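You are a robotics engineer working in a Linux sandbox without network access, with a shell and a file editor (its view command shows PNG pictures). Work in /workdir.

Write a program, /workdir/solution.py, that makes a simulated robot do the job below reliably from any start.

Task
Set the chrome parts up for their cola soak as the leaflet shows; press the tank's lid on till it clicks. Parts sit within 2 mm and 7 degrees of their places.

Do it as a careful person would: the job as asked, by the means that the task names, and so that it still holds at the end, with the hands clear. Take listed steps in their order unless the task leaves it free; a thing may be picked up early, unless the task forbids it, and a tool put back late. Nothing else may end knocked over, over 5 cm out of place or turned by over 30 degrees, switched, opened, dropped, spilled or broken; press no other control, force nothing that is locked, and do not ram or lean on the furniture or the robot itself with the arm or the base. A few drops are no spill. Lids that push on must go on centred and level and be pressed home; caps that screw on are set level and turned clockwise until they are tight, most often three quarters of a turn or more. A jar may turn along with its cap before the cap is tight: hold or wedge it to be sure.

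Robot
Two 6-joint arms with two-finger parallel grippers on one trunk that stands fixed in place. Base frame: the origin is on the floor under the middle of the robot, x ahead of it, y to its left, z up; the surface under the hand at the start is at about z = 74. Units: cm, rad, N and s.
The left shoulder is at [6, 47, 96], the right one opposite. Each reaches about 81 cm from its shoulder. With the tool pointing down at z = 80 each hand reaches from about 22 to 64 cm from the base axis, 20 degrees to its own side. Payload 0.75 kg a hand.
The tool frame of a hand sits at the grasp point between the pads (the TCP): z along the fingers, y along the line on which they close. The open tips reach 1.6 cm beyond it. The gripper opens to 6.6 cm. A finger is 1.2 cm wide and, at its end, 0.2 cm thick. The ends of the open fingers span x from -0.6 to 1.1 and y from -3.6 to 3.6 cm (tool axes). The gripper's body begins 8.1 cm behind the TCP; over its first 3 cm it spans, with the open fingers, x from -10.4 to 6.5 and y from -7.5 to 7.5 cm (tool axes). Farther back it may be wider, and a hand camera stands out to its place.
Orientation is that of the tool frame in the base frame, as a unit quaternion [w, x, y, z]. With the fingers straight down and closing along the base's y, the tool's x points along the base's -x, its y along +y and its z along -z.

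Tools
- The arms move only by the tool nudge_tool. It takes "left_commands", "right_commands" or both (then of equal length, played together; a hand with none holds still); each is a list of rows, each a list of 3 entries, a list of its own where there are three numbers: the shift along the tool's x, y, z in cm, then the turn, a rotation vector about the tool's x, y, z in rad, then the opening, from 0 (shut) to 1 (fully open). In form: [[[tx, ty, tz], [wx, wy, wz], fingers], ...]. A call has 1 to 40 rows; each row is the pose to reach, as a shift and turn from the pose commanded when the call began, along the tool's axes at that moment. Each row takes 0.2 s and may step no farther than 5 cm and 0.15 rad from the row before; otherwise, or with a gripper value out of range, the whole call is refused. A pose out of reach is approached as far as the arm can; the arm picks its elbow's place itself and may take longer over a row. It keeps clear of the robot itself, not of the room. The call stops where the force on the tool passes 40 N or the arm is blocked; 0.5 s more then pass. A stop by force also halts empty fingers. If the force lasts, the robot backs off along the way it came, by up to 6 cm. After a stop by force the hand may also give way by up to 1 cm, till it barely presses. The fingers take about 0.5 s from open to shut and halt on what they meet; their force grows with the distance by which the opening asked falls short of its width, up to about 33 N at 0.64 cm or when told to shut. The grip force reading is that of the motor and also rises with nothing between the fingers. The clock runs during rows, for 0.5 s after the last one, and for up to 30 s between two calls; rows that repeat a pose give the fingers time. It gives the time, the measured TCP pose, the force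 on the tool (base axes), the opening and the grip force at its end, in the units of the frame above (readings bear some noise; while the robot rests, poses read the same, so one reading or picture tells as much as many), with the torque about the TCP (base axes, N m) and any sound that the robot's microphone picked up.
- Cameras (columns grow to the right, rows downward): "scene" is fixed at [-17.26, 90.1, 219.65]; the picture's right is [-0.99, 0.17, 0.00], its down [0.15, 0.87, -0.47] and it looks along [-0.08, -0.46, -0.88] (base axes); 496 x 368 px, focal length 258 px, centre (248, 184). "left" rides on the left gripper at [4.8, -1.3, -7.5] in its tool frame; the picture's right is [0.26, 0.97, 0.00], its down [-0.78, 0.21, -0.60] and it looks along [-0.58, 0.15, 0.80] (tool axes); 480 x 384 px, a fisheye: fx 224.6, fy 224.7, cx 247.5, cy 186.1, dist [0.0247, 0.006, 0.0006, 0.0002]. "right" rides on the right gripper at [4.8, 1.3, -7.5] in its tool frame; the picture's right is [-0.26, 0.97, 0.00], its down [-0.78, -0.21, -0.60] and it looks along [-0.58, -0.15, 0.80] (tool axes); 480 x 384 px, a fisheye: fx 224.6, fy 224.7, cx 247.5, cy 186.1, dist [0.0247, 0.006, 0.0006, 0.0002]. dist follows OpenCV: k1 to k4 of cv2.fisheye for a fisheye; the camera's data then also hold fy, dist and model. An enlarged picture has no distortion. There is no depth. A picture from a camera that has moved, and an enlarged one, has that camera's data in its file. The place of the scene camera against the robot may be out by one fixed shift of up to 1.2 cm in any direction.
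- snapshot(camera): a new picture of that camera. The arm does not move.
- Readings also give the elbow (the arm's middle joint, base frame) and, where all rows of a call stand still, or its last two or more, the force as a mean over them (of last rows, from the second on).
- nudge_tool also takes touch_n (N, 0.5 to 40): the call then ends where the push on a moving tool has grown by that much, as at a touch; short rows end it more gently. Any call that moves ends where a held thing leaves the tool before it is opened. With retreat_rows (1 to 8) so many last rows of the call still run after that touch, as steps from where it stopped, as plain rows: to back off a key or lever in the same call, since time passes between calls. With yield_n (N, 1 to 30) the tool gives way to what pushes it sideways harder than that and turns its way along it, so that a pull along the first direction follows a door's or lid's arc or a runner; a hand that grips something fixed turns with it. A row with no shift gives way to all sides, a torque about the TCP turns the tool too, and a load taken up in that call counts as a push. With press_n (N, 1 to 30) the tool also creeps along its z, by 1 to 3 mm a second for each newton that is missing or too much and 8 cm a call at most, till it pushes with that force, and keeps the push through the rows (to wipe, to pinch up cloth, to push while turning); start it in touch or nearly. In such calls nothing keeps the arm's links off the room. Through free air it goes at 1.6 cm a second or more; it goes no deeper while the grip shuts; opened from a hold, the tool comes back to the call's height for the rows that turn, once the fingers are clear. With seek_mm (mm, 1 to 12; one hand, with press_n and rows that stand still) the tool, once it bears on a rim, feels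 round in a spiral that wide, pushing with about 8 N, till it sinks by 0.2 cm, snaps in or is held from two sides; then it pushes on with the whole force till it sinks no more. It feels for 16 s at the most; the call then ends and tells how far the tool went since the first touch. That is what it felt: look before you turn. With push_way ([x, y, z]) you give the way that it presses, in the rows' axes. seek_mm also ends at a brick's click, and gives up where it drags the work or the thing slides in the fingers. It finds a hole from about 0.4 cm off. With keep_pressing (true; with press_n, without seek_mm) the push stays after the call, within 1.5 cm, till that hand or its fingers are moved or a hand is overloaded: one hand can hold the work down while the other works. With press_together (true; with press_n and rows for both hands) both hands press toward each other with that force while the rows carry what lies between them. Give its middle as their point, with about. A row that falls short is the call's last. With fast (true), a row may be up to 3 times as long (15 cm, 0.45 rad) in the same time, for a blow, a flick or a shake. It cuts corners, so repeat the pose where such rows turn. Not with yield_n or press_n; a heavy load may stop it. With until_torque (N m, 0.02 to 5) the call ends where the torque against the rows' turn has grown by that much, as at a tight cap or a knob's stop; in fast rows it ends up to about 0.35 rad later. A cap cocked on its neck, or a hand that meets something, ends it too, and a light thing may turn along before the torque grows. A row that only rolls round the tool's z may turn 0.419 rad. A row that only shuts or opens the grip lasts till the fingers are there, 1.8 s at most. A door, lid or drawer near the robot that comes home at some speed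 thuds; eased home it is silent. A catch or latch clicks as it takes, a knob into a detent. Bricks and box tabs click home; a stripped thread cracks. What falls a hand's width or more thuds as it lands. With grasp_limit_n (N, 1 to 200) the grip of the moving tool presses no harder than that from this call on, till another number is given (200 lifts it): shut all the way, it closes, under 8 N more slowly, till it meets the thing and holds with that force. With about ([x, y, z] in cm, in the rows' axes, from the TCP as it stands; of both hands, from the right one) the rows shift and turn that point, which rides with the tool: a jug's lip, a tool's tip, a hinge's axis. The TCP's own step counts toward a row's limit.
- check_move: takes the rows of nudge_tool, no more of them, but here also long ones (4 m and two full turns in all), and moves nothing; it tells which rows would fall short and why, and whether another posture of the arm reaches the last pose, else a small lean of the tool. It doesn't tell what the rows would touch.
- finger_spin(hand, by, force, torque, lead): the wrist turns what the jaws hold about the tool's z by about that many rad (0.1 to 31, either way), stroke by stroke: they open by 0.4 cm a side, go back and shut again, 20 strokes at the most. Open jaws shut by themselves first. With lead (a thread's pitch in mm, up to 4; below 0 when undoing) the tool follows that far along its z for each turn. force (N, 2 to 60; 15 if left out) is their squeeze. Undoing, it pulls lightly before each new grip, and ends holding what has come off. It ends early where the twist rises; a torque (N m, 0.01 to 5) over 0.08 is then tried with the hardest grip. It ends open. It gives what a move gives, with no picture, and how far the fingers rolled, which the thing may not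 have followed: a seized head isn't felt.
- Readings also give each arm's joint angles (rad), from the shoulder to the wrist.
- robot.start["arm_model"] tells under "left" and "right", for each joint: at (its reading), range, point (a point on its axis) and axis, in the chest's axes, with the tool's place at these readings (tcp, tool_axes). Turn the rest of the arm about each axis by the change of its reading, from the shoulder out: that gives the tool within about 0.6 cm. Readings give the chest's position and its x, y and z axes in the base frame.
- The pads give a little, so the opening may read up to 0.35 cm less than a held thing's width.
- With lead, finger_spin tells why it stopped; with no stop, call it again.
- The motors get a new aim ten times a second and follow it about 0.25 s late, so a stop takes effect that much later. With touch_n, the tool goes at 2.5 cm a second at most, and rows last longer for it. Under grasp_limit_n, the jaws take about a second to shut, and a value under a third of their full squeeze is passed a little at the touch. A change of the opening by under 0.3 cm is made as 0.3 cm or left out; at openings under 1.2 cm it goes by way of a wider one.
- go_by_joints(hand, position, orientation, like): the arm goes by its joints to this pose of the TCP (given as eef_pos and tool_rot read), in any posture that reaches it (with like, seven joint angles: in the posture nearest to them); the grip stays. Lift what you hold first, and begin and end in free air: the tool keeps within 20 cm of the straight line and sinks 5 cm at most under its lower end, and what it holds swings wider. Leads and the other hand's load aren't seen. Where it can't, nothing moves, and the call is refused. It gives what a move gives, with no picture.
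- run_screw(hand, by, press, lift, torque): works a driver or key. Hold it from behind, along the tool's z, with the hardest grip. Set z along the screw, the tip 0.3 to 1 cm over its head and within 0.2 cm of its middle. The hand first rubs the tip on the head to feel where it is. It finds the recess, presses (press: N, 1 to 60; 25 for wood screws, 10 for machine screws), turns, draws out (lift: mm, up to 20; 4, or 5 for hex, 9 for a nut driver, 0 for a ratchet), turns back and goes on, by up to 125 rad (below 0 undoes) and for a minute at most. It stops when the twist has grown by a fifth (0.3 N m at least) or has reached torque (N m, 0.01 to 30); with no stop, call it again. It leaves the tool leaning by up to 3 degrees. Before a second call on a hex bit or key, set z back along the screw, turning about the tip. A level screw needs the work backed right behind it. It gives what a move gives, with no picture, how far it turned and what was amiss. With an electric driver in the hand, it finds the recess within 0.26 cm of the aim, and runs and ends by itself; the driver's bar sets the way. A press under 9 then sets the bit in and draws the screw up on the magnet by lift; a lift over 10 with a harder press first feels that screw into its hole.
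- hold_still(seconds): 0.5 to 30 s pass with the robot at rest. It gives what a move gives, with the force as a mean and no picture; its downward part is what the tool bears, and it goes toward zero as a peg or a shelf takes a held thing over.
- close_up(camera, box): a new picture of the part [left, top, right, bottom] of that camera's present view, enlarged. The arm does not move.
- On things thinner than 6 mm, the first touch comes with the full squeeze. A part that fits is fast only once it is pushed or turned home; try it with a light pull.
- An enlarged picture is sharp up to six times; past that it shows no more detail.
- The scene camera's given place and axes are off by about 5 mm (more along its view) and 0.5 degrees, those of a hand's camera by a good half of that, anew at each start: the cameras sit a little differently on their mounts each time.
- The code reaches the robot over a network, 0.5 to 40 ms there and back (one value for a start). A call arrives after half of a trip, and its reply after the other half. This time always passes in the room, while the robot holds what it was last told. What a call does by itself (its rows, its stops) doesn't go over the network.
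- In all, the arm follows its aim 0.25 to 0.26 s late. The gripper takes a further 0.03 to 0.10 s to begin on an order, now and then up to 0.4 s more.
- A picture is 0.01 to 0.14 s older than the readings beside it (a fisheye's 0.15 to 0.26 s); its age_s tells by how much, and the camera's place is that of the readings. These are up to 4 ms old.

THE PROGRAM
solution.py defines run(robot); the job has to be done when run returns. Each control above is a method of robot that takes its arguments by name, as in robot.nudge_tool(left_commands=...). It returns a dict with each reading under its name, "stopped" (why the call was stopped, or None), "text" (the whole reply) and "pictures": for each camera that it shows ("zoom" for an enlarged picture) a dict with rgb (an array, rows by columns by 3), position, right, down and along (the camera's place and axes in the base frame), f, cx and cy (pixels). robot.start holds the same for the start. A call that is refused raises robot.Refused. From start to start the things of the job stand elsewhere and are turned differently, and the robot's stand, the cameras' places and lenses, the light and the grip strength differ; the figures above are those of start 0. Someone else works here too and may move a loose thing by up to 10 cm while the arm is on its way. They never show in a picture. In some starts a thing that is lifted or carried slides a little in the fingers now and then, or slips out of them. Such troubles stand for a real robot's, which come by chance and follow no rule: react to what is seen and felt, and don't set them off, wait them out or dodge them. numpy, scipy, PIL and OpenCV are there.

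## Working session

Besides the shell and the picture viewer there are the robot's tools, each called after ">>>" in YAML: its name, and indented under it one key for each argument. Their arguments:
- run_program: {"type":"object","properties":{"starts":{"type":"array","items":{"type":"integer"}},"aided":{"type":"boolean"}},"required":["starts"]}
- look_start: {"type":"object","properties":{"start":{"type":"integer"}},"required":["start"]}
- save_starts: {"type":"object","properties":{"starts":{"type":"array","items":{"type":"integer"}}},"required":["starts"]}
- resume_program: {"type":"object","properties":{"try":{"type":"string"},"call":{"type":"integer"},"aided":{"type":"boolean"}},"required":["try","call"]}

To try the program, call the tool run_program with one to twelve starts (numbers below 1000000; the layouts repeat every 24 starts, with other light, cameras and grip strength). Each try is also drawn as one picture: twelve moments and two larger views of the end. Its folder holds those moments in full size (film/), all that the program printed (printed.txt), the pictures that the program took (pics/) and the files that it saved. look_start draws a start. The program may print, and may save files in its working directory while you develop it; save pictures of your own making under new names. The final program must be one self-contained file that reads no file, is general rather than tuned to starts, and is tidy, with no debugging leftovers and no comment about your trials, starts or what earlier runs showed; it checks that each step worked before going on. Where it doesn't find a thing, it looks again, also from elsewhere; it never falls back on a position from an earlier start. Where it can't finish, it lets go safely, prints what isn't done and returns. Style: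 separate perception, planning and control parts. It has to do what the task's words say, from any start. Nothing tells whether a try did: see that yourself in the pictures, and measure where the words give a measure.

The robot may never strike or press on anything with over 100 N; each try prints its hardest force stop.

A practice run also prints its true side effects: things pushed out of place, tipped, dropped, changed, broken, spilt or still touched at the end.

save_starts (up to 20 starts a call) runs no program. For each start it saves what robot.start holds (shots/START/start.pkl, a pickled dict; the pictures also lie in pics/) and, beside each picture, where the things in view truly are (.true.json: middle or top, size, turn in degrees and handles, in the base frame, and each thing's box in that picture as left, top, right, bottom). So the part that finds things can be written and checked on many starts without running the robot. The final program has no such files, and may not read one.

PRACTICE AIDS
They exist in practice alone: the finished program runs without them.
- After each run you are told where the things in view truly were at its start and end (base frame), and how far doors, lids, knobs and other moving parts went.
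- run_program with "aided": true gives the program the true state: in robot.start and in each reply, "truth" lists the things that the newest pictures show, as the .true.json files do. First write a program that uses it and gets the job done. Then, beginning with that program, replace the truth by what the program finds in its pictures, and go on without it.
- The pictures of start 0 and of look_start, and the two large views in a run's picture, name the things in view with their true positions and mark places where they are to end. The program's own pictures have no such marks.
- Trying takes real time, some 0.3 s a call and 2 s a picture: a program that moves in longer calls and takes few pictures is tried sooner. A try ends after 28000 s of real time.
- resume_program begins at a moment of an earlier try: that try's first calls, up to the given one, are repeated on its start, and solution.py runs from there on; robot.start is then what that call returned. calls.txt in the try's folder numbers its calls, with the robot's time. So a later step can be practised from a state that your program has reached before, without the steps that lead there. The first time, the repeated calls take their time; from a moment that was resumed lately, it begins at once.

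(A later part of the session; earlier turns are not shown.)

```bash
cd /workdir && cat src/80* src/90*
```

```text
# ======================================================================================
# Control: picking, carrying and fitting
# ======================================================================================

HOOK = 0.7  # how far the leaning lid's low corner is under its middle


def tool_for(thing, T, height=0.0):
    """The tool's pose that puts the held thing so high over T."""
    return raised(T, height) @ inv(thing.local)


def weights_for(thing):
    """How much each error of a held thing's pose counts: three shifts and three turns."""
    radius = thing.kind.body.radius
    return np.array([1, 1, 0.4, 4, 4, 0.8 * radius * bool(thing.kind.period) + 0.5])


class Hands:
    """The skills of the two arms, each checked by the cameras and the readings."""

    def __init__(self, arms, eyes, room):
        self.arms, self.eyes, self.room = arms, eyes, room

    def travel(self, arm, goal):
        for other in self.arms:
            if other is not arm:
                other.park()
        vias = self.room.route(arm, goal)
        stopped = arm.line(vias[0]) if vias[0][2, 3] > arm.T[2, 3] + 0.5 else None
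        stopped = stopped or arm.follow([arm.cal.joints(via) for via in vias[1:]])
        if stopped:
            raise Trouble(f'the {arm.side} arm was stopped on its way: {stopped}')
        arm.line(goal)

    def look_at(self, thing, earlier=()):
        """A view of a thing from above, by the arm that has the better one."""
        _, arm, tool = viewpoint(self.arms, thing, earlier)
        self.travel(arm, tool)
        return self.eyes.view(arm)

    def check_grip(self, arm, thing):
        if not max(0.4 * thing.width, thing.width - 0.65) < arm.opening < thing.width + 0.45:
            raise Trouble(f'the fingers stand at {arm.opening:.1f} cm and do not hold the {thing.kind.name}', thing)

    def close_on(self, arm, thing, grip, way):
        """Brings the fingers round a thing from the given side and shuts them."""
        tool = thing.T @ grip.T
        arm.grip(grip.gap)
        arm.line(shifted(tool, 2.8 * way))
        arm.settle(shifted(tool, 2.8 * way), 0.25, 2)
        for _ in range(4):
            arm.settle(shifted(tool, 1.2 * way), 0.1 if grip.gap < grip.width + 1 else 0.2, 4)
            arm.settle(tool, 0.14, 4, np.array([1, 1, 0.8, 2, 2, 3]))
            if np.linalg.norm(arm.T[:3, 3] - tool[:3, 3]) < 0.35:
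                break
        else:
            raise Trouble(f'the fingers did not get round the {thing.kind.name}')
        arm.relax()
        arm.grip(0)
        thing.width = grip.width
        self.check_grip(arm, thing)
        thing.ride(arm)
        thing.gripped = shifted(thing.local @ grip.tipping, -Y * apply(thing.local @ grip.T, PINCH)[1])
        thing.seat, thing.local = None, thing.gripped

    def withdraw(self, arm, gap, way=UP):
        """Opens the fingers that far and draws the hand away."""
        arm.relax()
        arm.grip(np.clip(gap, 1.3, FULL_OPENING))
        tool = arm.T
        arm.close_in(shifted(tool, 2.0 * way), np.array([1, 1, 0.4, 2, 2, 3]))
        arm.line(shifted(tool, (HOVER + 1.5) * way))
        arm.grip(FULL_OPENING)

    def release(self, arm, thing, host=None):
        """Lets a thing go, with the fingers as wide as there is room for."""
        thing.ride(host)
        gaps = [gap for gap in thing.width + np.array([0.8, 1.2, 1.6])
                if self.room.gaps(hand_parts(arm.T, gap)[:2], [thing]).min() > 0.25]
        self.withdraw(arm, max(gaps, default=thing.width + RELEASE))

    def pick(self, plan):
        arm, thing = plan.arm, plan.thing
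        if plan.offer:
            return self.hand_over(plan)
        thing.T = plan.poses[0]
        self.travel(arm, raised(thing.T @ plan.grip.T, HOVER))
        expected = thing.middle
        self.eyes.standing(self.eyes.view(arm), thing, 0.25, 0.8)
        if np.linalg.norm(thing.middle - expected) > 1:
            raise Trouble(f'the {thing.kind.name} is not quite where it was')
        self.close_on(arm, thing, plan.grip, UP)

    def hand_over(self, plan):
        giver, taker, thing = plan.offer.arm, plan.arm, plan.thing
        self.pick(plan.offer)
        self.travel(giver, tool_for(thing, plan.poses[0]))
        self.regard(giver, thing)
        tool = thing.T @ plan.grip.T
        taker.swing(tool @ pose(-13 * UP))
        taker.line(tool @ pose(-HOVER * UP))
        self.eyes.offered(self.eyes.view(taker), thing)
        self.close_on(taker, thing, plan.grip, -tool[:3, 2])
        self.withdraw(giver, plan.offer.grip.width + 2 * RELEASE, -giver.T[:3, 2])
        giver.park()
        self.regard(taker, thing)

    def regard(self, arm, thing, host=None):
        """Looks how a thing sits in the fingers, and where its host is."""
        self.check_grip(arm, thing)
        view = self.eyes.view(arm)
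        self.eyes.held(view, thing)
        if thing.kind is lid_kind and host:
            self.eyes.through_lid(view)
        elif host:
            self.eyes.standing(view, host, 0.15)

    def best_goal(self, arm, thing, goals, extra=0.0):
        """Of some poses for the held thing, the one that suits its present grip best."""
        plan = cheapest(Access(self.room, arm, thing, goals, False, [Grip(inv(thing.local), thing.width)], extra))
        if plan is None:
            raise Trouble(f'the {thing.kind.name} cannot be set down as it is held')
        return plan.poses[0]

    def let_down(self, arm, thing, goal):
        """Lowers the held thing till the ground bears it, and lets it go."""
        weights = weights_for(thing) * [0.5, 0.5, 1, 1, 1, 0.3]
        arm.settle(tool_for(thing, goal, 0.5), 0.1, 3, weights)
        arm.sink(tool_for(thing, goal), weights, force=3)
        self.release(arm, thing)
        thing.T = pose(np.r_[thing.T[:2, 3], goal[2, 3]], goal[:3, :3])

    def move(self, plan):
        """Takes a thing to another place on the ground."""
        arm, thing, goal = plan.arm, plan.thing, plan.poses[1]
        self.pick(plan)
        self.travel(arm, tool_for(thing, goal, 1.5))
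        self.regard(arm, thing)
        self.let_down(arm, thing, goal)
        self.eyes.standing(self.eyes.view(arm), thing, 0.25)

    def put_away(self, arm, thing):
        """Sets what a hand still holds down at the nearest free place that its grip allows."""
        self.check_grip(arm, thing)
        places, costs = free_places(self.room, thing, thing.kind.rest_at(thing.T))
        goal = self.best_goal(arm, thing, (places[:, None] @ thing.kind.turns).reshape(-1, 4, 4),
                              np.repeat(costs, len(thing.kind.turns)))
        self.travel(arm, tool_for(thing, goal, 1.5))
        self.let_down(arm, thing, goal)

    def drag(self, tank, station):
        plan = best_of(cheapest(Access(self.room, arm, tank, [tank.T], True),
                                Access(self.room, arm, tank, [station], False)) for arm in self.arms)
        if plan is None:
            raise Trouble('the tank is out of reach')
        arm = plan.arm
        self.pick(plan)
        arm.line(raised(arm.T, 0.4))
        arm.line(tool_for(tank, station, 0.4), 0.8)
        arm.line(tool_for(tank, station))
        self.release(arm, tank)
        tank.T = levelled(tank.T, BOARD_Z)
        self.eyes.standing(self.look_at(tank), tank, 0.5)

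    def lower(self, arm, tool, weights):
        """Goes straight down through free air in exact steps."""
        drop = arm.T[2, 3] - tool[2, 3]
        for height in np.linspace(drop, 0, int(abs(drop) / 2.2) + 2)[1:]:
            arm.close_in(raised(tool, height), weights)

    def bring_over(self, arm, thing, seat):
        """Brings the held thing to just over its seat; returns its goal in the host's frame."""
        host = self.room.one(seat.host_kind)
        for goal in seat.poses(np.eye(4)):
            step = difference(host.T @ goal, thing.T)
            if np.linalg.norm(step[:3]) < 1.2 and np.linalg.norm(step[3:]) < 0.2:
                return goal
        goal = inv(host.T) @ self.best_goal(arm, thing, seat.poses(host.T))
        hover = max(seat.depth + 2.5, BOARD_Z + TANK_TOP + 1.3 - (host.T @ goal)[2, 3])
        self.travel(arm, tool_for(thing, host.T @ goal, hover))
        self.regard(arm, thing, None if thing.kind is rack_kind else host)
        arm.settle(tool_for(thing, host.T @ goal, hover), 0.2, 2, weights_for(thing))
        self.lower(arm, tool_for(thing, host.T @ goal, seat.depth + 1), weights_for(thing))
        return goal

    def line_up(self, arm, thing, host, goal, depth):
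        """Brings the held thing exactly over a goal on its host, just clear of it."""
        weights = weights_for(thing)
        arm.settle(tool_for(thing, host.T @ goal, depth + 0.45), 0.1, 4, weights)
        self.regard(arm, thing, host)
        arm.settle(tool_for(thing, host.T @ goal, depth + 0.35), 0.06, 4, weights)

    def insert(self, arm, thing, seat, offset=(0, 0, 0)):
        """Lets the held thing into its seat; where it lands on an edge, it is tried a little to each side."""
        host, goal = self.room.one(seat.host_kind), shifted(self.bring_over(arm, thing, seat), offset)
        for x, y in 0.07 * np.array([(0, 0), (0, 0), (0, 1), (0, -1), (1, 0), (-1, 0), (0, 0)]):
            self.line_up(arm, thing, host, shifted(goal, (x, y, 0)), seat.depth)
            arm.sink(tool_for(thing, host.T @ shifted(goal, (x, y, 0))), weights_for(thing))
            self.regard(arm, thing, host)
            if thing.height_over(host.T @ goal) < max(0.4, 0.3 * seat.depth):
                return
        raise Trouble(f'the {thing.kind.name} does not go into its place')

    def hang_on(self, arm, lid, tank, goal, corner, depth):
        """Hangs one corner of the leaning lid over the tank, and keeps it drawn home while the lid is levelled."""
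        lean, weights = np.cross(UP, corner * HOOK / [16.4, 12.4, 1]), weights_for(lid)
        self.line_up(arm, lid, tank, moved(goal, np.r_[0.25 * corner, lean]), depth + HOOK)
        for share, pull in ((1, 0), (1, 2.5), (1, 4), (1, 5), (0.75, 5), (0.5, 5), (0.25, 5), (0, 4)):
            aim = tank.T @ moved(goal, np.r_[(depth - 0.45 + share * HOOK) * UP, share * lean])
            aim[:2, 3] = lid.T[:2, 3]
            arm.close_in(tool_for(lid, aim), weights * [1, 1, 2, 1, 1, 1], 0, -pull * tank.T[:3, :3] @ corner)
        level = tank.T @ goal
        level[:2, 3] = lid.T[:2, 3]
        arm.sink(tool_for(lid, level), weights)

    def close_lid(self, arm, lid, seat):
        """The lid fits closely, so it is guided on by a corner: the far one first, then the near one by turns."""
        tank, goal = self.room.one(tank_kind), self.bring_over(arm, lid, seat)
        far = -np.sign(apply(inv(tank.T), arm.kin.shoulder)) * [1, 1, 0]
        arm.heard = ''
        for corner in (far, -far) * 3:
            self.hang_on(arm, lid, tank, goal, corner, seat.depth)
            self.regard(arm, lid)
            if arm.heard_click() or lid.height_over(tank.T @ goal) < 0.55:
                self.press_home(arm, lid)
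                tank.T = levelled(lid.T @ inv(goal), BOARD_Z)
                return
            arm.settle(raised(arm.T, 1), 0.2, 2)
            self.regard(arm, lid, tank)
        raise Trouble('the lid does not go over the tank')

    def press_home(self, arm, lid):
        """Presses the held lid down, harder and harder, till it clicks."""
        tool, push = arm.T, 6
        while not arm.heard_click():
            if push > 40:
                raise Trouble('the lid did not click')
            arm.close_in(raised(tool, arm.T[2, 3] - tool[2, 3]), weights_for(lid), push)
            push += 4


# ======================================================================================
# The job
# ======================================================================================

KINDS = [rack_kind, lid_kind, funnel_kind, tank_kind, stand_kind, rim_kind, rim_kind, grille_kind, bumper_kind]


class Job:
    """Works through the leaflet's steps; after a trouble it takes stock anew and goes on from there."""

    def __init__(self, robot):
        self.arms = [Arm(robot, side) for side in ('left', 'right')]
        self.room = Room()
        self.eyes = Eyes(robot, self.arms, self.room)
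        self.hands = Hands(self.arms, self.eyes, self.room)
        self.station = None
        self.stuck = []
        self.bias = np.zeros(3)
        self.sure = self.load_checked = False

    def open_seats(self):
        return [seat for seat in SEATS if all(thing.seat is not seat for thing in self.room.things)]

    def missing(self):
        kinds = list(KINDS)
        for thing in self.room.things:
            kinds.remove(thing.kind)
        return kinds

    def confirmed(self, thing):
        """Whether a close look bears out a newly found thing."""
        try:
            view = self.hands.look_at(thing)
            self.eyes.standing(view, thing, 0.35)
            if thing.kind is rim_kind:
                self.eyes.face_of([self.eyes.enlarged(view, thing)], thing)
        except Trouble:
            self.room.forget(thing)
        return thing in self.room.things

    def seek_on_rack(self, seat):
        """Looks whether a part that has gone missing is in or over its place."""
        part = Thing(seat.kind, seat.local)
        part.carrier = self.room.one(rack_kind)
        self.room.things.append(part)
        try:
            self.check_load()
        except Trouble:
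            self.room.forget(part)

    def take_stock(self):
        """Finds all things that are not known, and those that are not where they were."""
        room, views, refuted, seat = self.room, self.eyes.survey(), [], self.open_seats()[0]
        self.eyes.recheck(views)
        for attempt in range(5):
            if attempt == 3 and seat.host_kind is rack_kind and seat.kind in self.missing():
                self.seek_on_rack(seat)
            if set(self.missing()) <= {stand_kind}:
                break
            if attempt in (2, 4):
                views += self.eyes.survey()
            found = detect(views, room.board, self.missing(), room.things, refuted)
            room.things += found
            refuted += [thing for thing in found if thing.kind.colour == 'grey' and not self.confirmed(thing)]
        tank, funnel = room.one(tank_kind), room.one(funnel_kind)
        if tank is None:
            raise Trouble('the tank is not to be seen')
        if tank.T[0, 1] < 0 and not room.load(tank):
            tank.T = tank.T @ pose(rotation=rot_z(np.pi))
        if not room.one(stand_kind) and funnel and funnel.loose and tilt_of(funnel.T) < 0.3:
            room.things.append(Thing(stand_kind, levelled(funnel.T, room.board.ground(*funnel.T[:2, 3]))))
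            funnel.carrier, funnel.local, funnel.seat = room.things[-1], STAND_SEAT.local, STAND_SEAT
        self.sure, self.load_checked = True, False

    def aside(self, thing, station):
        """A plan that moves a thing out of the way: upright if that can be done, else as it lies."""
        for rest in (np.eye(3), thing.kind.rest_at(thing.T)):
            if plan := direct_plan(self.room, self.arms, thing, *parking_places(self.room, self.arms, thing, station, rest)):
                return plan

    def bring_tank(self):
        """Moves one thing out of the tank's way, or, when the way is free, draws the tank to its station."""
        tank = self.room.one(tank_kind)
        station, blocking = plan_station(self.room, self.arms, self.stuck)
        if not np.allclose(station, tank.T):
            while blocking:
                plan = best_of(self.aside(thing, station) for thing in blocking)
                if plan is None:
                    self.stuck += blocking
                    return
                self.hands.move(plan)
                blocking.remove(plan.thing)
            self.hands.drag(tank, station)
        self.station, self.stuck = tank.T, []

    def make_room(self, things):
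        """Moves whatever stands next to things that no hand can get at."""
        room, tank = self.room, self.room.one(tank_kind)
        for thing in things:
            thing.detours = 0
        near = [(gap_between(thing.kind.body, thing.T, other.kind.body, other.T), other) for thing in things
                for other in room.things if other is not thing and other.loose and other.kind.grips]
        for gap, other in sorted(near, key=lambda pair: pair[0]):
            if gap > 4:
                break
            if other is not tank and (plan := self.aside(other, tank.T)):
                return self.hands.move(plan)
            if other is tank and not np.allclose(plan_station(room, self.arms, things)[0], tank.T):
                self.stuck = list(things)
                return self.bring_tank()
        raise Trouble(f'no hand can bring the {things[0].kind.name} to its place')

    def advance(self, seat):
        """Seats a part, or first moves it or its neighbours so that this can be done."""
        things = [thing for thing in self.room.things if thing.kind is seat.kind and thing.loose]
        if not things:
            raise Trouble(f'the {seat.kind.name} is not to be seen')
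        plan, arrives = seating_plan(self.room, self.arms, things, seat)
        if plan is None:
            self.make_room(things)
        elif arrives:
            self.hands.pick(plan)
            self.seat_held(plan.arm, plan.thing, seat)
        else:
            plan.thing.detours += 1
            self.hands.move(plan)

    def seat_held(self, arm, thing, seat, offset=(0, 0, 0)):
        host = self.room.one(seat.host_kind)
        if thing.kind is lid_kind:
            self.hands.close_lid(arm, thing, seat)
        else:
            self.hands.insert(arm, thing, seat, offset)
        self.hands.release(arm, thing, host)
        thing.seat, thing.local = thing.nearest_seat()
        thing.seatings += 1
        if thing.rides(self.room.one(rack_kind)) or thing.kind is rack_kind:
            self.load_checked = False
            return
        view = self.eyes.view(arm)
        for seen in [thing] if thing.kind is lid_kind else [host, thing]:
            self.eyes.standing(view, seen, 0.15)

    def check_load(self):
        """Looks into the tank from two sides, in doubt from four. A part that is not down in its place is loose."""
        tank, rack = self.room.one(tank_kind), self.room.one(rack_kind)
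        parts, views, closer = self.room.load(rack), [], []
        while not views or (len(views) < 4 and any(part.loose for part in parts)):
            for _ in range(2):
                views.append(self.hands.look_at(tank, views))
                closer.append(self.eyes.enlarged(views[-1], rack))
            self.eyes.contents(views, closer)
            for part in parts:
                seat, home = part.nearest_seat()
                part.seat = seat if part.height_over(rack.T @ home) < 0.22 + 0.08 * part.seatings else None
        self.load_checked = True

    def rack_centred(self):
        rack = self.room.one(rack_kind)
        return np.linalg.norm(rack.local[:2, 3]) < 0.1 + 0.008 * rack.seatings and abs(yaw_of(rack.local)) < 2.5 * DEG

    def centre_rack(self):
        """The rack has play in the tank, and may have shifted while it was loaded."""
        tank, rack = self.room.one(tank_kind), self.room.one(rack_kind)
        plan = direct_plan(self.room, self.arms, rack, SEATS[0].poses(tank.T))
        if plan is None or rack.seatings > 9:
            raise Trouble('the rack does not sit in the middle of the tank')
        self.bias = (self.bias - 0.6 * rack.local[:3, 3] * [1, 1, 0] * (rack.seatings > 1)).clip(-0.15, 0.15)
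        self.hands.pick(plan)
        self.seat_held(plan.arm, rack, SEATS[0], self.bias)

    def next_step(self):
        seat, tank = self.open_seats()[0], self.room.one(tank_kind)
        if not self.sure:
            self.take_stock()
        elif self.station is None or np.linalg.norm(difference(tank.T, self.station)) > 2.5:
            self.bring_tank()
        elif seat in SEATS[1:6] and not self.load_checked:
            self.check_load()
        elif seat.kind is lid_kind and not self.rack_centred():
            self.centre_rack()
        else:
            self.advance(seat)

    def let_go(self, lost):
        """Frees the hands after a trouble and forgets what is not where it was."""
        for arm in self.arms:
            for thing in [thing for thing in self.room.things if thing.carrier is arm]:
                try:
                    if thing.kind is tank_kind:
                        self.hands.release(arm, thing)
                    elif thing.kind is rack_kind and self.room.load(thing):
                        self.hands.release(arm, thing, self.room.one(tank_kind))
                        thing.seat = SEATS[0]
                    else:
                        self.hands.put_away(arm, thing)
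                except Exception:
                    self.room.forget(thing)
            if arm.gap < FULL_OPENING:
                self.hands.withdraw(arm, arm.opening + RELEASE)
        if lost and not self.room.load(lost):
            self.room.forget(lost)

    def run(self):
        troubles = 0
        for _ in range(100):
            if not self.open_seats() or troubles == 12:
                break
            try:
                self.next_step()
            except Exception as trouble:
                print('Trouble:', trouble)
                troubles, self.sure = troubles + 1, False
                self.let_go(getattr(trouble, 'lost', None))
        for arm in self.arms:
            arm.park()
        for seat in self.open_seats():
            print('Not done:', seat.name)


def run(robot):
    Job(robot).run()
```

```bash
cd /workdir && cat dev.py t_a.py; echo ------; cat t_c.py t_d.py t_e.py; echo -----; cat replay.py build.py ed.py res.py q39.py
```

```text
# ---- dev instrumentation
import pickle,time
np.set_printoptions(precision=2,suppress=True,linewidth=200)
LOG=open('log.txt','w'); REC=[]; CROPS=[]
_print=print
def log(*a): _print(f'[{len(REC)}]',*a,file=LOG,flush=True)
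def fmt(d): return '(%.1f %.1f %.1f mm; %.1f %.1f %.1f deg)'%tuple(np.asarray(d)*np.r_[10,10,10,57.3,57.3,57.3])
class Rec:
    def __init__(s,r): s.r=r; s.start=r.start; s.Refused=r.Refused; s.truth=r.start.get('truth')
    def __getattr__(s,n):
        def f(**k):
            try: rep=getattr(s.r,n)(**k)
            except s.r.Refused as e: log('REFUSED',n,str(e)[:200]); REC.append((n,k,None)); raise
            REC.append((n,k,{a:(b if a!='pictures' else {c:{x:y for x,y in p.items() if x!='rgb'} for c,p in b.items()}) for a,b in rep.items()}))
            if rep.get('truth'): s.truth=rep['truth']
            if rep.get('stopped'): log('STOP',n,rep['stopped'])
            for l in rep['text'].split('\n'):
                if any(w in l for w in('sound','heard','click','thud','short')): log('TEXT',l[:200])
            return rep
        return f
def overlay_(view,sh,T,blockers,text,size=300):
    uv=view.project(apply(T,sh.corners)); c=(uv.max(0)+uv.min(0))/2; half=min(np.ptp(uv,axis=0).max()*.6+4,260); z=size/(2*half); o=c-half
    im=cv2.warpAffine(view.rgb,np.array([[z,0,-o[0]*z],[0,z,-o[1]*z]]),(size,size),flags=cv2.INTER_LINEAR); im=np.ascontiguousarray((255*(im/255.)**.7).astype(np.uint8))
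    i=sh.visible(apply(inv(T),view.T[:3,3])); i=i[in_sight(view,apply(T,sh.points[i]),blockers)]
    for p in (view.project(apply(T,sh.points[i]))-o)*z: cv2.circle(im,(int(p[0]+.5),int(p[1]+.5)),0,(255,0,255),-1)
    cv2.putText(im,text,(2,12),0,.42,(0,0,0),3); cv2.putText(im,text,(2,12),0,.42,(255,255,0),1); return im
_fit=fit_shape; _efit=Eyes.fit; CUR=[None]
def fit_shape(shape,guess,views,spread,blockers=(),starts=4):
    f=_fit(shape,guess,views,spread,blockers,starts)
    if CUR[0]:
        t=f'{CUR[0]} q{f.quality:.2f}'; log('fit',t,'seen %.0f'%f.seen,fmt(difference(f.T,guess))); CROPS.append(overlay_(views[-1],shape,f.T,blockers,f'{len(REC)} {t}'))
    return f
def efit(self,views,thing,*a,**k):
    CUR[0]=thing.kind.name+(' held' if isinstance(thing.carrier,Arm) else '')
    try: return _efit(self,views,thing,*a,**k)
    finally: CUR[0]=None
Eyes.fit=efit
_anchor=anchor
def anchor(cal,shot,origin):
    b=cal.camera(shot.q); ok=_anchor(cal,shot,origin)
    if tuple(origin)!=(0,0): log('anchor',ok,fmt(difference(cal.camera(shot.q),b)))
    return ok
def traced(cls,n,show=lambda *a:''):
    g=getattr(cls,n)
    def f(self,*a,**k):
        log(n,*[getattr(getattr(x,'kind',0),'name',None) or getattr(x,'side',None) or ('%s %s %.1f tilt %.0f'%(x.arm.side,x.thing.kind.name,x.cost,180-tilt_of(x.poses[0]@x.grip.T)/DEG) if isinstance(x,Plan) else '') for x in a]); r=g(self,*a,**k); t=show(self,a,r)
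        if t: log(' ->',n,t)
        return r
    setattr(cls,n,f)
for n in('pick','move','put_away','hand_over','drag','insert','close_lid','release'): traced(Hands,n)
for n in('take_stock','bring_tank','check_load','centre_rack','make_room'): traced(Job,n)
_settle=Arm.settle
def settle(self,T,*a):
    n=len(REC); r=_settle(self,T,*a); log('settle',len(REC)-n,'%.2f'%r,fmt(difference(self.T,T))); return r
Arm.settle=settle
def finish(robot):
    pickle.dump(dict(rec=REC,start=robot.start),open('rec.pkl','wb'))
    for k in range(0,len(CROPS),24):
        c=CROPS[k:k+24]; c=c+[0*c[0]]*(-len(c)%6); cv2.imwrite(f'fits{k//24}.jpg',np.vstack([np.hstack(c[i:i+6]) for i in range(0,len(c),6)])[...,::-1])
_sink=Arm.sink
def sink(self,T,*a,**k):
    self.trace=T; r=_sink(self,T,*a,**k); self.trace=None; log('sunk %.2f'%(self.T[2,3]-T[2,3]),' | '.join(TR)); TR.clear(); return r
Arm.sink=sink; Arm.trace=None; TR=[]
_step=Arm.step
def step(self,goal,way,push=None):
    r=_step(self,goal,way,push)
    if self.trace is None and push is not None and way.any(): log('pushed',fmt(difference(self.T,self.cal.tool(goal))),'at',self.T[:3,3],self.force)
    if self.trace is not None: TR.append('%.1f %.1f %.1f'%tuple(10*difference(self.T,self.trace)[:3])+(' p%.1f F%.0f'%(push,self.force[2]) if push else ''))
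    return r
Arm.step=step
import io,base64,zlib
def _named(): return {('SEATS',i):s for i,s in enumerate(SEATS)}|{'STAND_SEAT':STAND_SEAT}|{k:v for k,v in globals().items() if isinstance(v,(Kind,Shape)) or (isinstance(v,type) and v.__module__==Kind.__module__)}
def checkpoint(state,robot):
    ids={id(v):k for k,v in _named().items()}; ids[id(robot)]='robot'
    class P(pickle.Pickler):
        def persistent_id(s,o): return ids.get(id(o))
    b=io.BytesIO(); P(b).dump((len(REC),{k:v for k,v in robot.start.items()},state)); open(f'ck{len(REC)}.pkl','wb').write(b.getvalue()); log('CHECKPOINT')
def restore(robot):
    names=_named()|{'robot':robot}
    class U(pickle.Unpickler):
        def persistent_load(s,k): return names[k]
    n,start,state=U(io.BytesIO(zlib.decompress(base64.b64decode(CK)))).load(); robot.start=start; REC.extend([('',{},None)]*n)
    S={s.name:s for s in SEATS+[STAND_SEAT]}
    for a in state.arms: a.__dict__.setdefault('heard','')
    state.__dict__.setdefault('bias',np.zeros(3))
    for t in state.room.things:
        t.seat=t.seat and S[t.seat.name]; t.__dict__.setdefault('detours',0); t.__dict__.setdefault('seatings',int(bool(t.seat))); t.__dict__.setdefault('gripped',t.local)
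    if getattr(state,'held',0): state.held=(*state.held[:2],S[state.held[2].name])
    return state
_ph=Hands.press_home
def press_home(self,arm,lid):
    arm.trace=self.room.one(tank_kind).T@pose((0,0,LID_SEAT))@inv(lid.local); arm.trace=pose(arm.T[:3,3]-lid.T[:3,3]+apply(self.room.one(tank_kind).T,(0,0,LID_SEAT)))
    try: return _ph(self,arm,lid)
    finally: arm.trace=None; log('pressed',' | '.join(TR)); TR.clear()
Hands.press_home=press_home
FITS=[]
_fit2=fit_shape
def fit_shape(shape,guess,views,spread,blockers=(),starts=4):
    f=_fit2(shape,guess,views,spread,blockers,starts)
    if CUR[0]:
        nm={id(v):k for k,v in globals().items() if isinstance(v,Shape)}; v=views[0]
        FITS.append(dict(n=len(REC),name=CUR[0],guess=guess,spread=spread,T=f.T,q=f.quality,cam=v.T,zoom=v.dist is None,blockers=[(nm[id(s)],T,m) for s,T,m in list(blockers)+v.blockers]))
    return f
_finish=finish
def finish(robot):
    pickle.dump(FITS,open('fits.pkl','wb')); _finish(robot)
_ns=Job.next_step
def next_step(self):
    if getattr(self,'held',None): h,self.held=self.held,None; _sh(self,*h)
    else:
        try: _ns(self)
        except Exception as e:
            import traceback; log('TROUBLE',repr(e) if isinstance(e,Trouble) else traceback.format_exc()); raise
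    log('STATE',' '.join('%s(%.2f %.2f %.2f %.0f/%.0f)'%(t.kind.name[-3:],*t.local[:3,3],yaw_of(t.local)/DEG,tilt_of(t.local)/DEG) for t in self.room.things if t.seat or self.station is None)); checkpoint(self,self.eyes.robot)
Job.next_step=next_step
_sh=Job.seat_held
def seat_held(self,*h):
    self.held=h; checkpoint(self,self.eyes.robot); self.held=None; _sh(self,*h)
Job.seat_held=seat_held
_ts=Job.take_stock
def take_stock(self):
    checkpoint(self,self.eyes.robot); _ts(self); log('STOCK',' '.join('%s(%.1f %.1f %.1f %.0f/%.0f)'%(t.kind.name[-3:],*t.middle,yaw_of(t.T)/DEG,tilt_of(t.T)/DEG) for t in self.room.things))
Job.take_stock=take_stock
_ho=Thing.height_over
def height_over(self,T):
    h=_ho(self,T); log('height',self.kind.name,'%.2f'%h,fmt(difference(self.T,T))); return h
Thing.height_over=height_over
def run(robot):
    robot=Rec(robot)
    try: (restore(robot) if CK else Job(robot)).run()
    finally: finish(robot)
------
_os=Job.open_seats
def open_seats(self): return [s for s in _os(self) if s.kind is not funnel_kind]
Job.open_seats=open_seats
def run(robot):
    robot=Rec(robot)
    try:
        job=restore(robot); job.load_checked=False
        for _ in range(4):
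            if job.open_seats()[0].kind is lid_kind and job.load_checked: break
            job.next_step()
    finally: finish(robot)
def close_lid(self,arm,lid,seat):
    tank,goal=self.room.one(tank_kind),self.bring_over(arm,lid,seat)
    for k in range(16):
        corner=np.array([(1,-1,0),(-1,1,0),(1,1,0),(-1,-1,0)][k%4]); T0=tank.T.copy()
        self.hang_on(arm,lid,tank,goal,corner,seat.depth); self.regard(arm,lid,tank)
        log('LIDTRY',corner[:2],'%.2f'%_ho(lid,tank.T@goal),fmt(difference(lid.T,tank.T@goal)),'tank moved',fmt(difference(tank.T,T0)))
    raise SystemExit
Hands.close_lid=close_lid
def run(robot):
    robot=Rec(robot)
    try: restore(robot).run()
    except SystemExit: pass
    finally: finish(robot)
-----
from draw import *
import pickle,glob,re,time,lib
from layouts import things
class End(Exception): pass
Arm.heard=""
class Replay:
    class Refused(Exception): pass
    def __init__(s,d):
        s.d=d; D=pickle.load(open(d+'/rec.pkl','rb')); s.rec=D['rec']; s.start=D['start']; s.i=0
        s.files=sorted(glob.glob(d+'/pics/*.png')); s.files=[f for f in s.files if not f.split('/')[-1].startswith('000')]
        s.off=0; s.files.sort(key=lambda f:int(f.split('/')[-1].split('_')[0])); s.pic={}; k=0
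        for i,(n,_,r) in enumerate(s.rec):
            if r and r.get('pictures'): s.pic[i]=s.files[k] if k<len(s.files) else None; k+=1
    def reply(s,i):
        r=dict(s.rec[i][2])
        if i in s.pic: r['pictures']={c:dict(p,rgb=np.ascontiguousarray(cv2.imread(s.pic[i])[...,::-1])) for c,p in r['pictures'].items()}
        return r
    def __getattr__(s,n):
        def f(**k):
            while s.i<len(s.rec) and s.rec[s.i][0]!=n: s.i+=1
            if s.i>=len(s.rec): raise End
            s.i+=1
            if s.rec[s.i-1][2] is None: raise s.Refused()
            return s.reply(s.i-1)
        return f
def first_survey(d):
    R=Replay(d); arms=[Arm(R,x) for x in('left','right')]; shots={a:[] for a in arms}; seen=[]
    for i,(n,k,r) in enumerate(R.rec):
        if n=='snapshot':
            a=arms[k['camera']=='right']
            if len(seen)==14 or (seen and seen[-1]=='right' and a.side=='left'): break
            a.read(R.rec[i-1][2]); shots[a].append(Shot(R.reply(i)['pictures'][a.side],a.q,a.opening)); seen.append(a.side)
    origin,views=calibrate(arms,shots); B=Board(views,origin); [B.mute(v) for v in views]
    tr=[t for t in things(int(re.search(r'start(\d+)',d)[1])%24) if 'size' in t]; yc=[t for t in tr if t['name'].endswith('tank')][0]['centre'][1]
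    return arms,B,views,tr,wrap(origin-[39.8,yc],10)
def load_ck(d,n):
    "the job at a checkpoint, with a Replay as its robot"
    R=Replay(d); names=dict(vars(lib),robot=R)
    class U(pickle.Unpickler):
        def persistent_load(s,k): return names[k] if isinstance(k,str) else names[k[0]][k[1]]
    _,_,job=U(open(f'{d}/ck{n}.pkl','rb')).load(); R.i=n; return job,R
def fmt(d): return '(%.1f %.1f %.1f mm; %.1f %.1f %.1f deg)'%tuple(np.asarray(d)*np.r_[10,10,10,57.3,57.3,57.3])
def views_of(job,R,a,b):
    "yields (call,arm,view) for each snapshot"
    for i in range(a,b):
        n,k,r=R.rec[i]
        if r and 'left_joint angles' in r and n not in('snapshot','close_up'):
            for x in job.arms: x.read(r)
        if n=='snapshot':
            arm=job.arms[k['camera']=='right']; shot=Shot(R.reply(i)['pictures'][arm.side],arm.q,arm.opening); c=arm.cal.camera(arm.q); ok=anchor(arm.cal,shot,job.room.board.origin); v=shot.view(arm.cal); job.room.board.mute(v); v.ok=ok; v.fix=difference(v.T,c); yield i+1,arm,v
import glob,sys,zlib,base64
parts=sorted(glob.glob('/workdir/src/*.py'))
lib=''.join(open(p).read() for p in parts)
open('/workdir/lib.py','w').write(lib)
ck=[f for f in sys.argv[1:] if f.endswith('.pkl')]; dev=[f for f in sys.argv[1:] if f.endswith('.py')]
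tail='\nCK=%r\n'%(base64.b64encode(zlib.compress(open(ck[0],'rb').read())) if ck else None) if dev else ''
open('/workdir/solution.py','w').write(lib+''.join('\n\n'+open(f).read() for f in dev)+tail)
def sub(f,a,b):
    f='/workdir/src/'+[x for x in __import__('os').listdir('/workdir/src') if x.startswith(f)][0] if f[:2].isdigit() else f
    s=open(f).read(); assert s.count(a)==1,(f,a,s.count(a)); open(f,'w').write(s.replace(a,b))
def between(f,a,b,new):
    f='/workdir/src/'+[x for x in __import__('os').listdir('/workdir/src') if x.startswith(f)][0] if f[:2].isdigit() else f
    s=open(f).read(); assert s.count(a)==1,(f,a,s.count(a)); i=s.index(a); j=s.index(b,i+1) if b else len(s); open(f,'w').write(s[:i]+new+s[j:])
# short summary of runs: troubles from the dev logs
import sys,re
for d in sys.argv[1:]:
    L=open(d+'/log.txt').read().split('\n')
    print(d[5:],'|',' ; '.join(l[:l.index(']')+1]+l[l.index(']')+1:].replace('TROUBLE Trouble','')[:70] for l in L if 'TROUBLE' in l or 'REFUSED' in l or 'force' in l),'| anchor fails',sum('anchor False' in l for l in L),'| inserts',sum('] insert' in l for l in L),'heights',sum('] height' in l for l in L),'centre',sum('centre_rack' in l for l in L))
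from replay import *
import sys
# crops round the tank of the views after a call
d,n,m=sys.argv[1],int(sys.argv[2]),int(sys.argv[3])
ns=sorted(int(f.split('ck')[-1][:-4]) for f in glob.glob(d+'/ck*.pkl')); a=[k for k in ns if k>=n][0]
job,R=load_ck(d,a); tank=job.room.one(tank_kind); ims=[]
for i,arm,v in views_of(job,R,a,a+m):
    pts=apply(tank.T,TANK_WALLS.corners)
    if in_sight(v,pts).mean()<0.7: continue
    uv=v.project(pts); c=(uv.max(0)+uv.min(0))/2; h=np.ptp(uv,axis=0).max()*.55; z=200/h; o=c-h
    im=cv2.warpAffine(v.rgb,np.array([[z,0,-o[0]*z],[0,z,-o[1]*z]]),(400,400),flags=cv2.INTER_CUBIC); cv2.putText(im,str(i),(3,16),0,.55,(255,255,0),2); ims.append(im[...,::-1])
cv2.imwrite(sys.argv[4],np.hstack(ims[:4]))
```

```bash
cd /workdir && ls runs | tail -12; ls runs/036_start44 | head -60; python3 q39.py runs/036_start44 443 60 v/a.png; python3 q39.py runs/036_start45 187 60 v/b.png; python3 -c "
import cv2,numpy as np
a=cv2.imread('v/a.png');b=cv2.imread('v/b.png');w=max(a.shape[1],b.shape[1])
p=lambda x:np.pad(x,((0,0),(0,w-x.shape[1]),(0,0)))
cv2.imwrite('v/c.jpg',np.vstack([p(a),p(b)]))"; cat src/50* src/55* | head -230
```

```text
035_start36
035_start37
035_start38
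035_start39
036_start40
036_start41
036_start42
036_start43
036_start44
036_start45
036_start46
036_start47
calls.txt
ck0.pkl
ck1056.pkl
ck1067.pkl
ck1212.pkl
ck1223.pkl
ck1368.pkl
ck1379.pkl
ck1524.pkl
ck1535.pkl
ck1680.pkl
ck1691.pkl
ck1836.pkl
ck1847.pkl
ck187.pkl
ck1992.pkl
ck200.pkl
ck2003.pkl
ck2148.pkl
ck2159.pkl
ck233.pkl
ck245.pkl
ck258.pkl
ck293.pkl
ck303.pkl
ck316.pkl
ck355.pkl
ck366.pkl
ck379.pkl
ck412.pkl
ck423.pkl
ck436.pkl
ck443.pkl
ck588.pkl
ck599.pkl
ck68.pkl
ck744.pkl
ck755.pkl
ck900.pkl
ck911.pkl
film
film.png
fits.pkl
fits0.jpg
fits1.jpg
fits10.jpg
fits11.jpg
fits12.jpg
fits2.jpg
fits3.jpg
fits4.jpg
fits5.jpg
fits6.jpg
fits7.jpg
fits8.jpg
fits9.jpg
log.txt
pics
printed.txt
rec.pkl


# ======================================================================================
# Planning: the arm's kinematics and calibration
# ======================================================================================

JOINTS = [0, 1, 3, 4, 5, 6]  # the model's third joint is fixed


class Kinematics:
    """Forward and inverse kinematics of one arm in the base frame."""

    def __init__(self, model, chest):
        points = np.array(model['point'], float)
        upper = points[3] - points[1]
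        self.shoulder = points[1] + chest
        self.upper = np.linalg.norm(upper)
        self.fore = np.linalg.norm(points[5] - points[3])
        self.hand = np.linalg.norm(model['tcp'] - points[5])
        self.bend = np.arccos(upper[2] / self.upper) - model['at'][1]
        self.sign = np.sign(model['axis'][0][2])

    def chain(self, q):
        """The tool's pose, and each joint's axis and a point on it."""
        turn = rot_z(self.sign * q[0])
        elbow = self.shoulder + turn @ rot_y(q[1] + self.bend)[:, 2] * self.upper
        fore = turn @ rot_y(q[1] + q[2])
        wrist = elbow + fore[:, 2] * self.fore
        rolled = fore @ rot_z(self.sign * q[3])
        R = rolled @ rot_y(q[4]) @ rot_z(self.sign * q[5])
        axes = np.array([self.sign * UP, turn[:, 1], turn[:, 1], self.sign * fore[:, 2], rolled[:, 1],
                         self.sign * R[:, 2]])
        return (pose(wrist + R[:, 2] * self.hand, R), axes,
                np.array([self.shoulder, self.shoulder, elbow, wrist, wrist, wrist]))

    def forward(self, q):
        return self.chain(q)[0]

    def jacobian(self, q, point=None):
        T, axes, points = self.chain(q)
        return np.hstack([np.cross(axes, (T[:3, 3] if point is None else point) - points), axes]).T

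    def inverse(self, T):
        """Joint angles (elbow up, wrist bent down) for one pose or many; out of reach, the stretched arm."""
        d = T[..., :3, 3] - self.hand * T[..., :3, 2] - self.shoulder
        span, azimuth = np.linalg.norm(d, axis=-1), np.arctan2(d[..., 1], d[..., 0])
        elbow = np.arccos(np.clip((span ** 2 - self.upper ** 2 - self.fore ** 2) / (2 * self.upper * self.fore), -1, 1))
        lean = (np.arccos(d[..., 2] / span)
                - np.arctan2(self.fore * np.sin(elbow), self.upper + self.fore * np.cos(elbow)))
        ca, sa, cp, sp = np.cos(azimuth), np.sin(azimuth), np.cos(lean + elbow), np.sin(lean + elbow)
        fore = np.stack([ca * cp, sa * cp, -sp, -sa, ca, 0 * ca, ca * sp, sa * sp, cp], -1)
        M = fore.reshape(span.shape + (3, 3)) @ T[..., :3, :3]
        return np.stack([self.sign * azimuth, lean - self.bend, elbow + self.bend,
                         self.sign * np.arctan2(M[..., 1, 2], M[..., 0, 2]), np.arccos(np.clip(M[..., 2, 2], -1, 1)),
                         self.sign * np.arctan2(M[..., 2, 1], -M[..., 2, 0])], -1)


def strain(q):
    """How near postures are to the ends of the arm's reach and to its singular poses; inf beyond them."""
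    _, lift, elbow, twist, bend, roll = np.moveaxis(q, -1, 0)
    allowed = (lift < 1.15) & (abs(elbow - 1.7) < 1.15) & (abs(twist) < 2.2) & (abs(bend - 1.2) < 0.9) & (abs(roll) < 2.9)
    excess = [(1.02 - elbow) / 0.26, abs(twist) / 1.5, (0.8 - bend) / 0.5, (bend - 1.85) / 0.25, (abs(roll) - 2.6) / 0.3]
    return np.where(allowed, (np.maximum(excess, 0) ** 2).sum(0), np.inf)


def camera_mount(side):
    """The hand camera's nominal pose in the tool frame."""
    s = 1 if side == 'left' else -1
    axes = np.array([[0.26 * s, 0.97, 0], [-0.78, 0.21 * s, -0.60], [-0.58, 0.15 * s, 0.80]]).T
    return pose((4.8, -1.3 * s, -7.5), Rotation.from_matrix(axes).as_matrix())


class Calibration:
    """Kalman filter that turns an arm's joint readings into true poses in the world frame.

    State: lasting joint offsets, passing joint offsets, the shoulder's shift, the camera mount's error."""

    PASSING = np.array([0.4, 0.3, 0.4, 0.6, 0.5, 0.7]) * DEG

    def __init__(self, kinematics, side):
        self.kin = kinematics
        self.nominal_mount = camera_mount(side)
        self.x = np.zeros(21)
        self.P = np.diag(np.r_[np.array([1.5, 1.5, 2, 3, 3, 3.5]) * DEG, self.PASSING, 5.0, 5.0, 0.3,
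                               [0.25] * 3, [0.3 * DEG] * 3] ** 2)
        self.last_q = None

    @property
    def offsets(self):
        return self.x[:6] + self.x[6:12]

    @property
    def mount(self):
        return moved(self.nominal_mount, self.x[15:])

    def tool(self, q):
        return shifted(self.kin.forward(q + self.offsets), self.x[12:15])

    def camera(self, q):
        return self.tool(q) @ self.mount

    def joints(self, T):
        """The readings at which the tool truly stands at T."""
        return self.kin.inverse(shifted(T, -self.x[12:15])) - self.offsets

    def advance(self, q):
        """Lets the passing offsets fade with the way that the joints have gone."""
        if self.last_q is not None:
            keep = np.exp(-np.linalg.norm((q - self.last_q) * [2, 1, 1, 1, 1, 0.5]) / 1.5)
            fade = np.ones(21)
            fade[6:12] = keep
            self.x *= fade
            self.P *= np.outer(fade, fade)
            self.P[6:12, 6:12] += np.diag(self.PASSING ** 2) * (1 - keep ** 2 + 0.002)
        self.last_q = q

    def _sensitivity(self, q):
        J = self.kin.jacobian(q + self.offsets, self.camera(q)[:3, 3] - self.x[12:15])
        return np.hstack([J, J, np.eye(6)[:, :3], np.kron(np.eye(2), self.tool(q)[:3, :3])])

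    def camera_spread(self, q):
        """Covariance of camera(q)."""
        H = self._sensitivity(q)
        return H @ self.P @ H.T

    def _correct(self, H, error, noise):
        gain = self.P @ H.T @ np.linalg.inv(H @ self.P @ H.T + noise)
        self.x = self.x + gain @ error
        self.P = self.P - gain @ H @ self.P
        self.P = (self.P + self.P.T) / 2

    def see_camera(self, q, T, noise):
        """Takes in a measured pose of the camera."""
        x0, P0 = self.x, self.P
        for _ in range(3):
            H = self._sensitivity(q)
            error = difference(T, self.camera(q)) + H @ (self.x - x0)
            self.x, self.P = x0, P0
            self._correct(H, error, noise)

    def see_mount(self, mount, noise):
        """Takes in a measured pose of the camera in the tool frame."""
        self._correct(np.eye(21)[15:], difference(mount, self.mount), noise)


GRID_NOISE = np.diag([0.02] * 3 + [0.0005] * 3) ** 2


class Shot:
    """A hand camera's picture with the joint readings and the opening at which it was taken."""

    def __init__(self, picture, q, gap):
        self.picture, self.q, self.gap = picture, q, gap

    def view(self, cal, camera=None):
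        view = View(self.picture, cal.camera(self.q) if camera is None else camera)
        view.blockers = [(shape, T, 0.08) for shape, T in hand_parts(view.T @ inv(cal.mount), self.gap)[:2]]
        return view


def anchor(cal, shot, origin):
    """Corrects the calibration by the grid in a picture; tells whether the grid was found."""
    cal.advance(shot.q)
    spread = cal.camera_spread(shot.q)
    view = shot.view(cal)
    for rough in (False, True)[int(np.trace(spread[:3, :3]) > 0.8 ** 2):]:
        found = fit_grid(view, origin, rough)
        if found:
            noise = np.linalg.inv(4 * found[1]) + GRID_NOISE
            miss = difference(found[0], view.T)
            if miss @ np.linalg.solve(spread + noise + 16 * GRID_NOISE, miss) < 35:
                cal.see_camera(shot.q, found[0], noise)
                return True
    return False


def calibrate_arm(kinematics, side, shots):
    """An arm's calibration against the grid, up to a shift by whole heavy lines, and each shot's camera pose."""
    nominal = inv(camera_mount(side))
    tips = fit_shape(OPEN_TIPS, nominal, [View(shot.picture, np.eye(4)) for shot in shots[:6]],
                     spread_of(np.eye(3), 0.25, 0.3, -nominal[:3, 3]))
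    trials = []
    for first in range(len(shots)):
        cal, cameras = Calibration(kinematics, side), {}
        cal.see_mount(inv(tips.T), np.diag([0.05] * 3 + [0.3 * DEG] * 3) ** 2)
        for shot in (shots[first:] + shots[:first]) * 2:
            if shot not in cameras and anchor(cal, shot, (0, 0)):
                cameras[shot] = cal.camera(shot.q)
        trials.append((cal, cameras))
    cal, cameras = max(trials, key=lambda trial: len(trial[1]))
    if len(cameras) < 0.55 * len(shots):
        raise Trouble(f'the {side} camera does not make out the grid on the board')
    return cal, cameras


def calibrate(arms, shots):
    """Calibrates both arms in one world frame; returns a crossing of heavy grid lines and the views."""
    results = [calibrate_arm(arm.kin, arm.side, shots[arm]) for arm in arms]
    period = 5 * GRID_PITCH
    phase = np.mean([np.exp(-2j * np.pi * cal.x[12:14] / period) for cal, _ in results], 0)
    origin = np.angle(phase) * period / (2 * np.pi)
    views = []
    for arm, (cal, cameras) in zip(arms, results):
        shift = np.r_[wrap(cal.x[12:14] + origin, period) - cal.x[12:14], 0]
        cal.x[12:15] += shift
        arm.cal = cal
        views += [shot.view(cal, shifted(camera, shift)) for shot, camera in cameras.items()]
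    return origin, views
```

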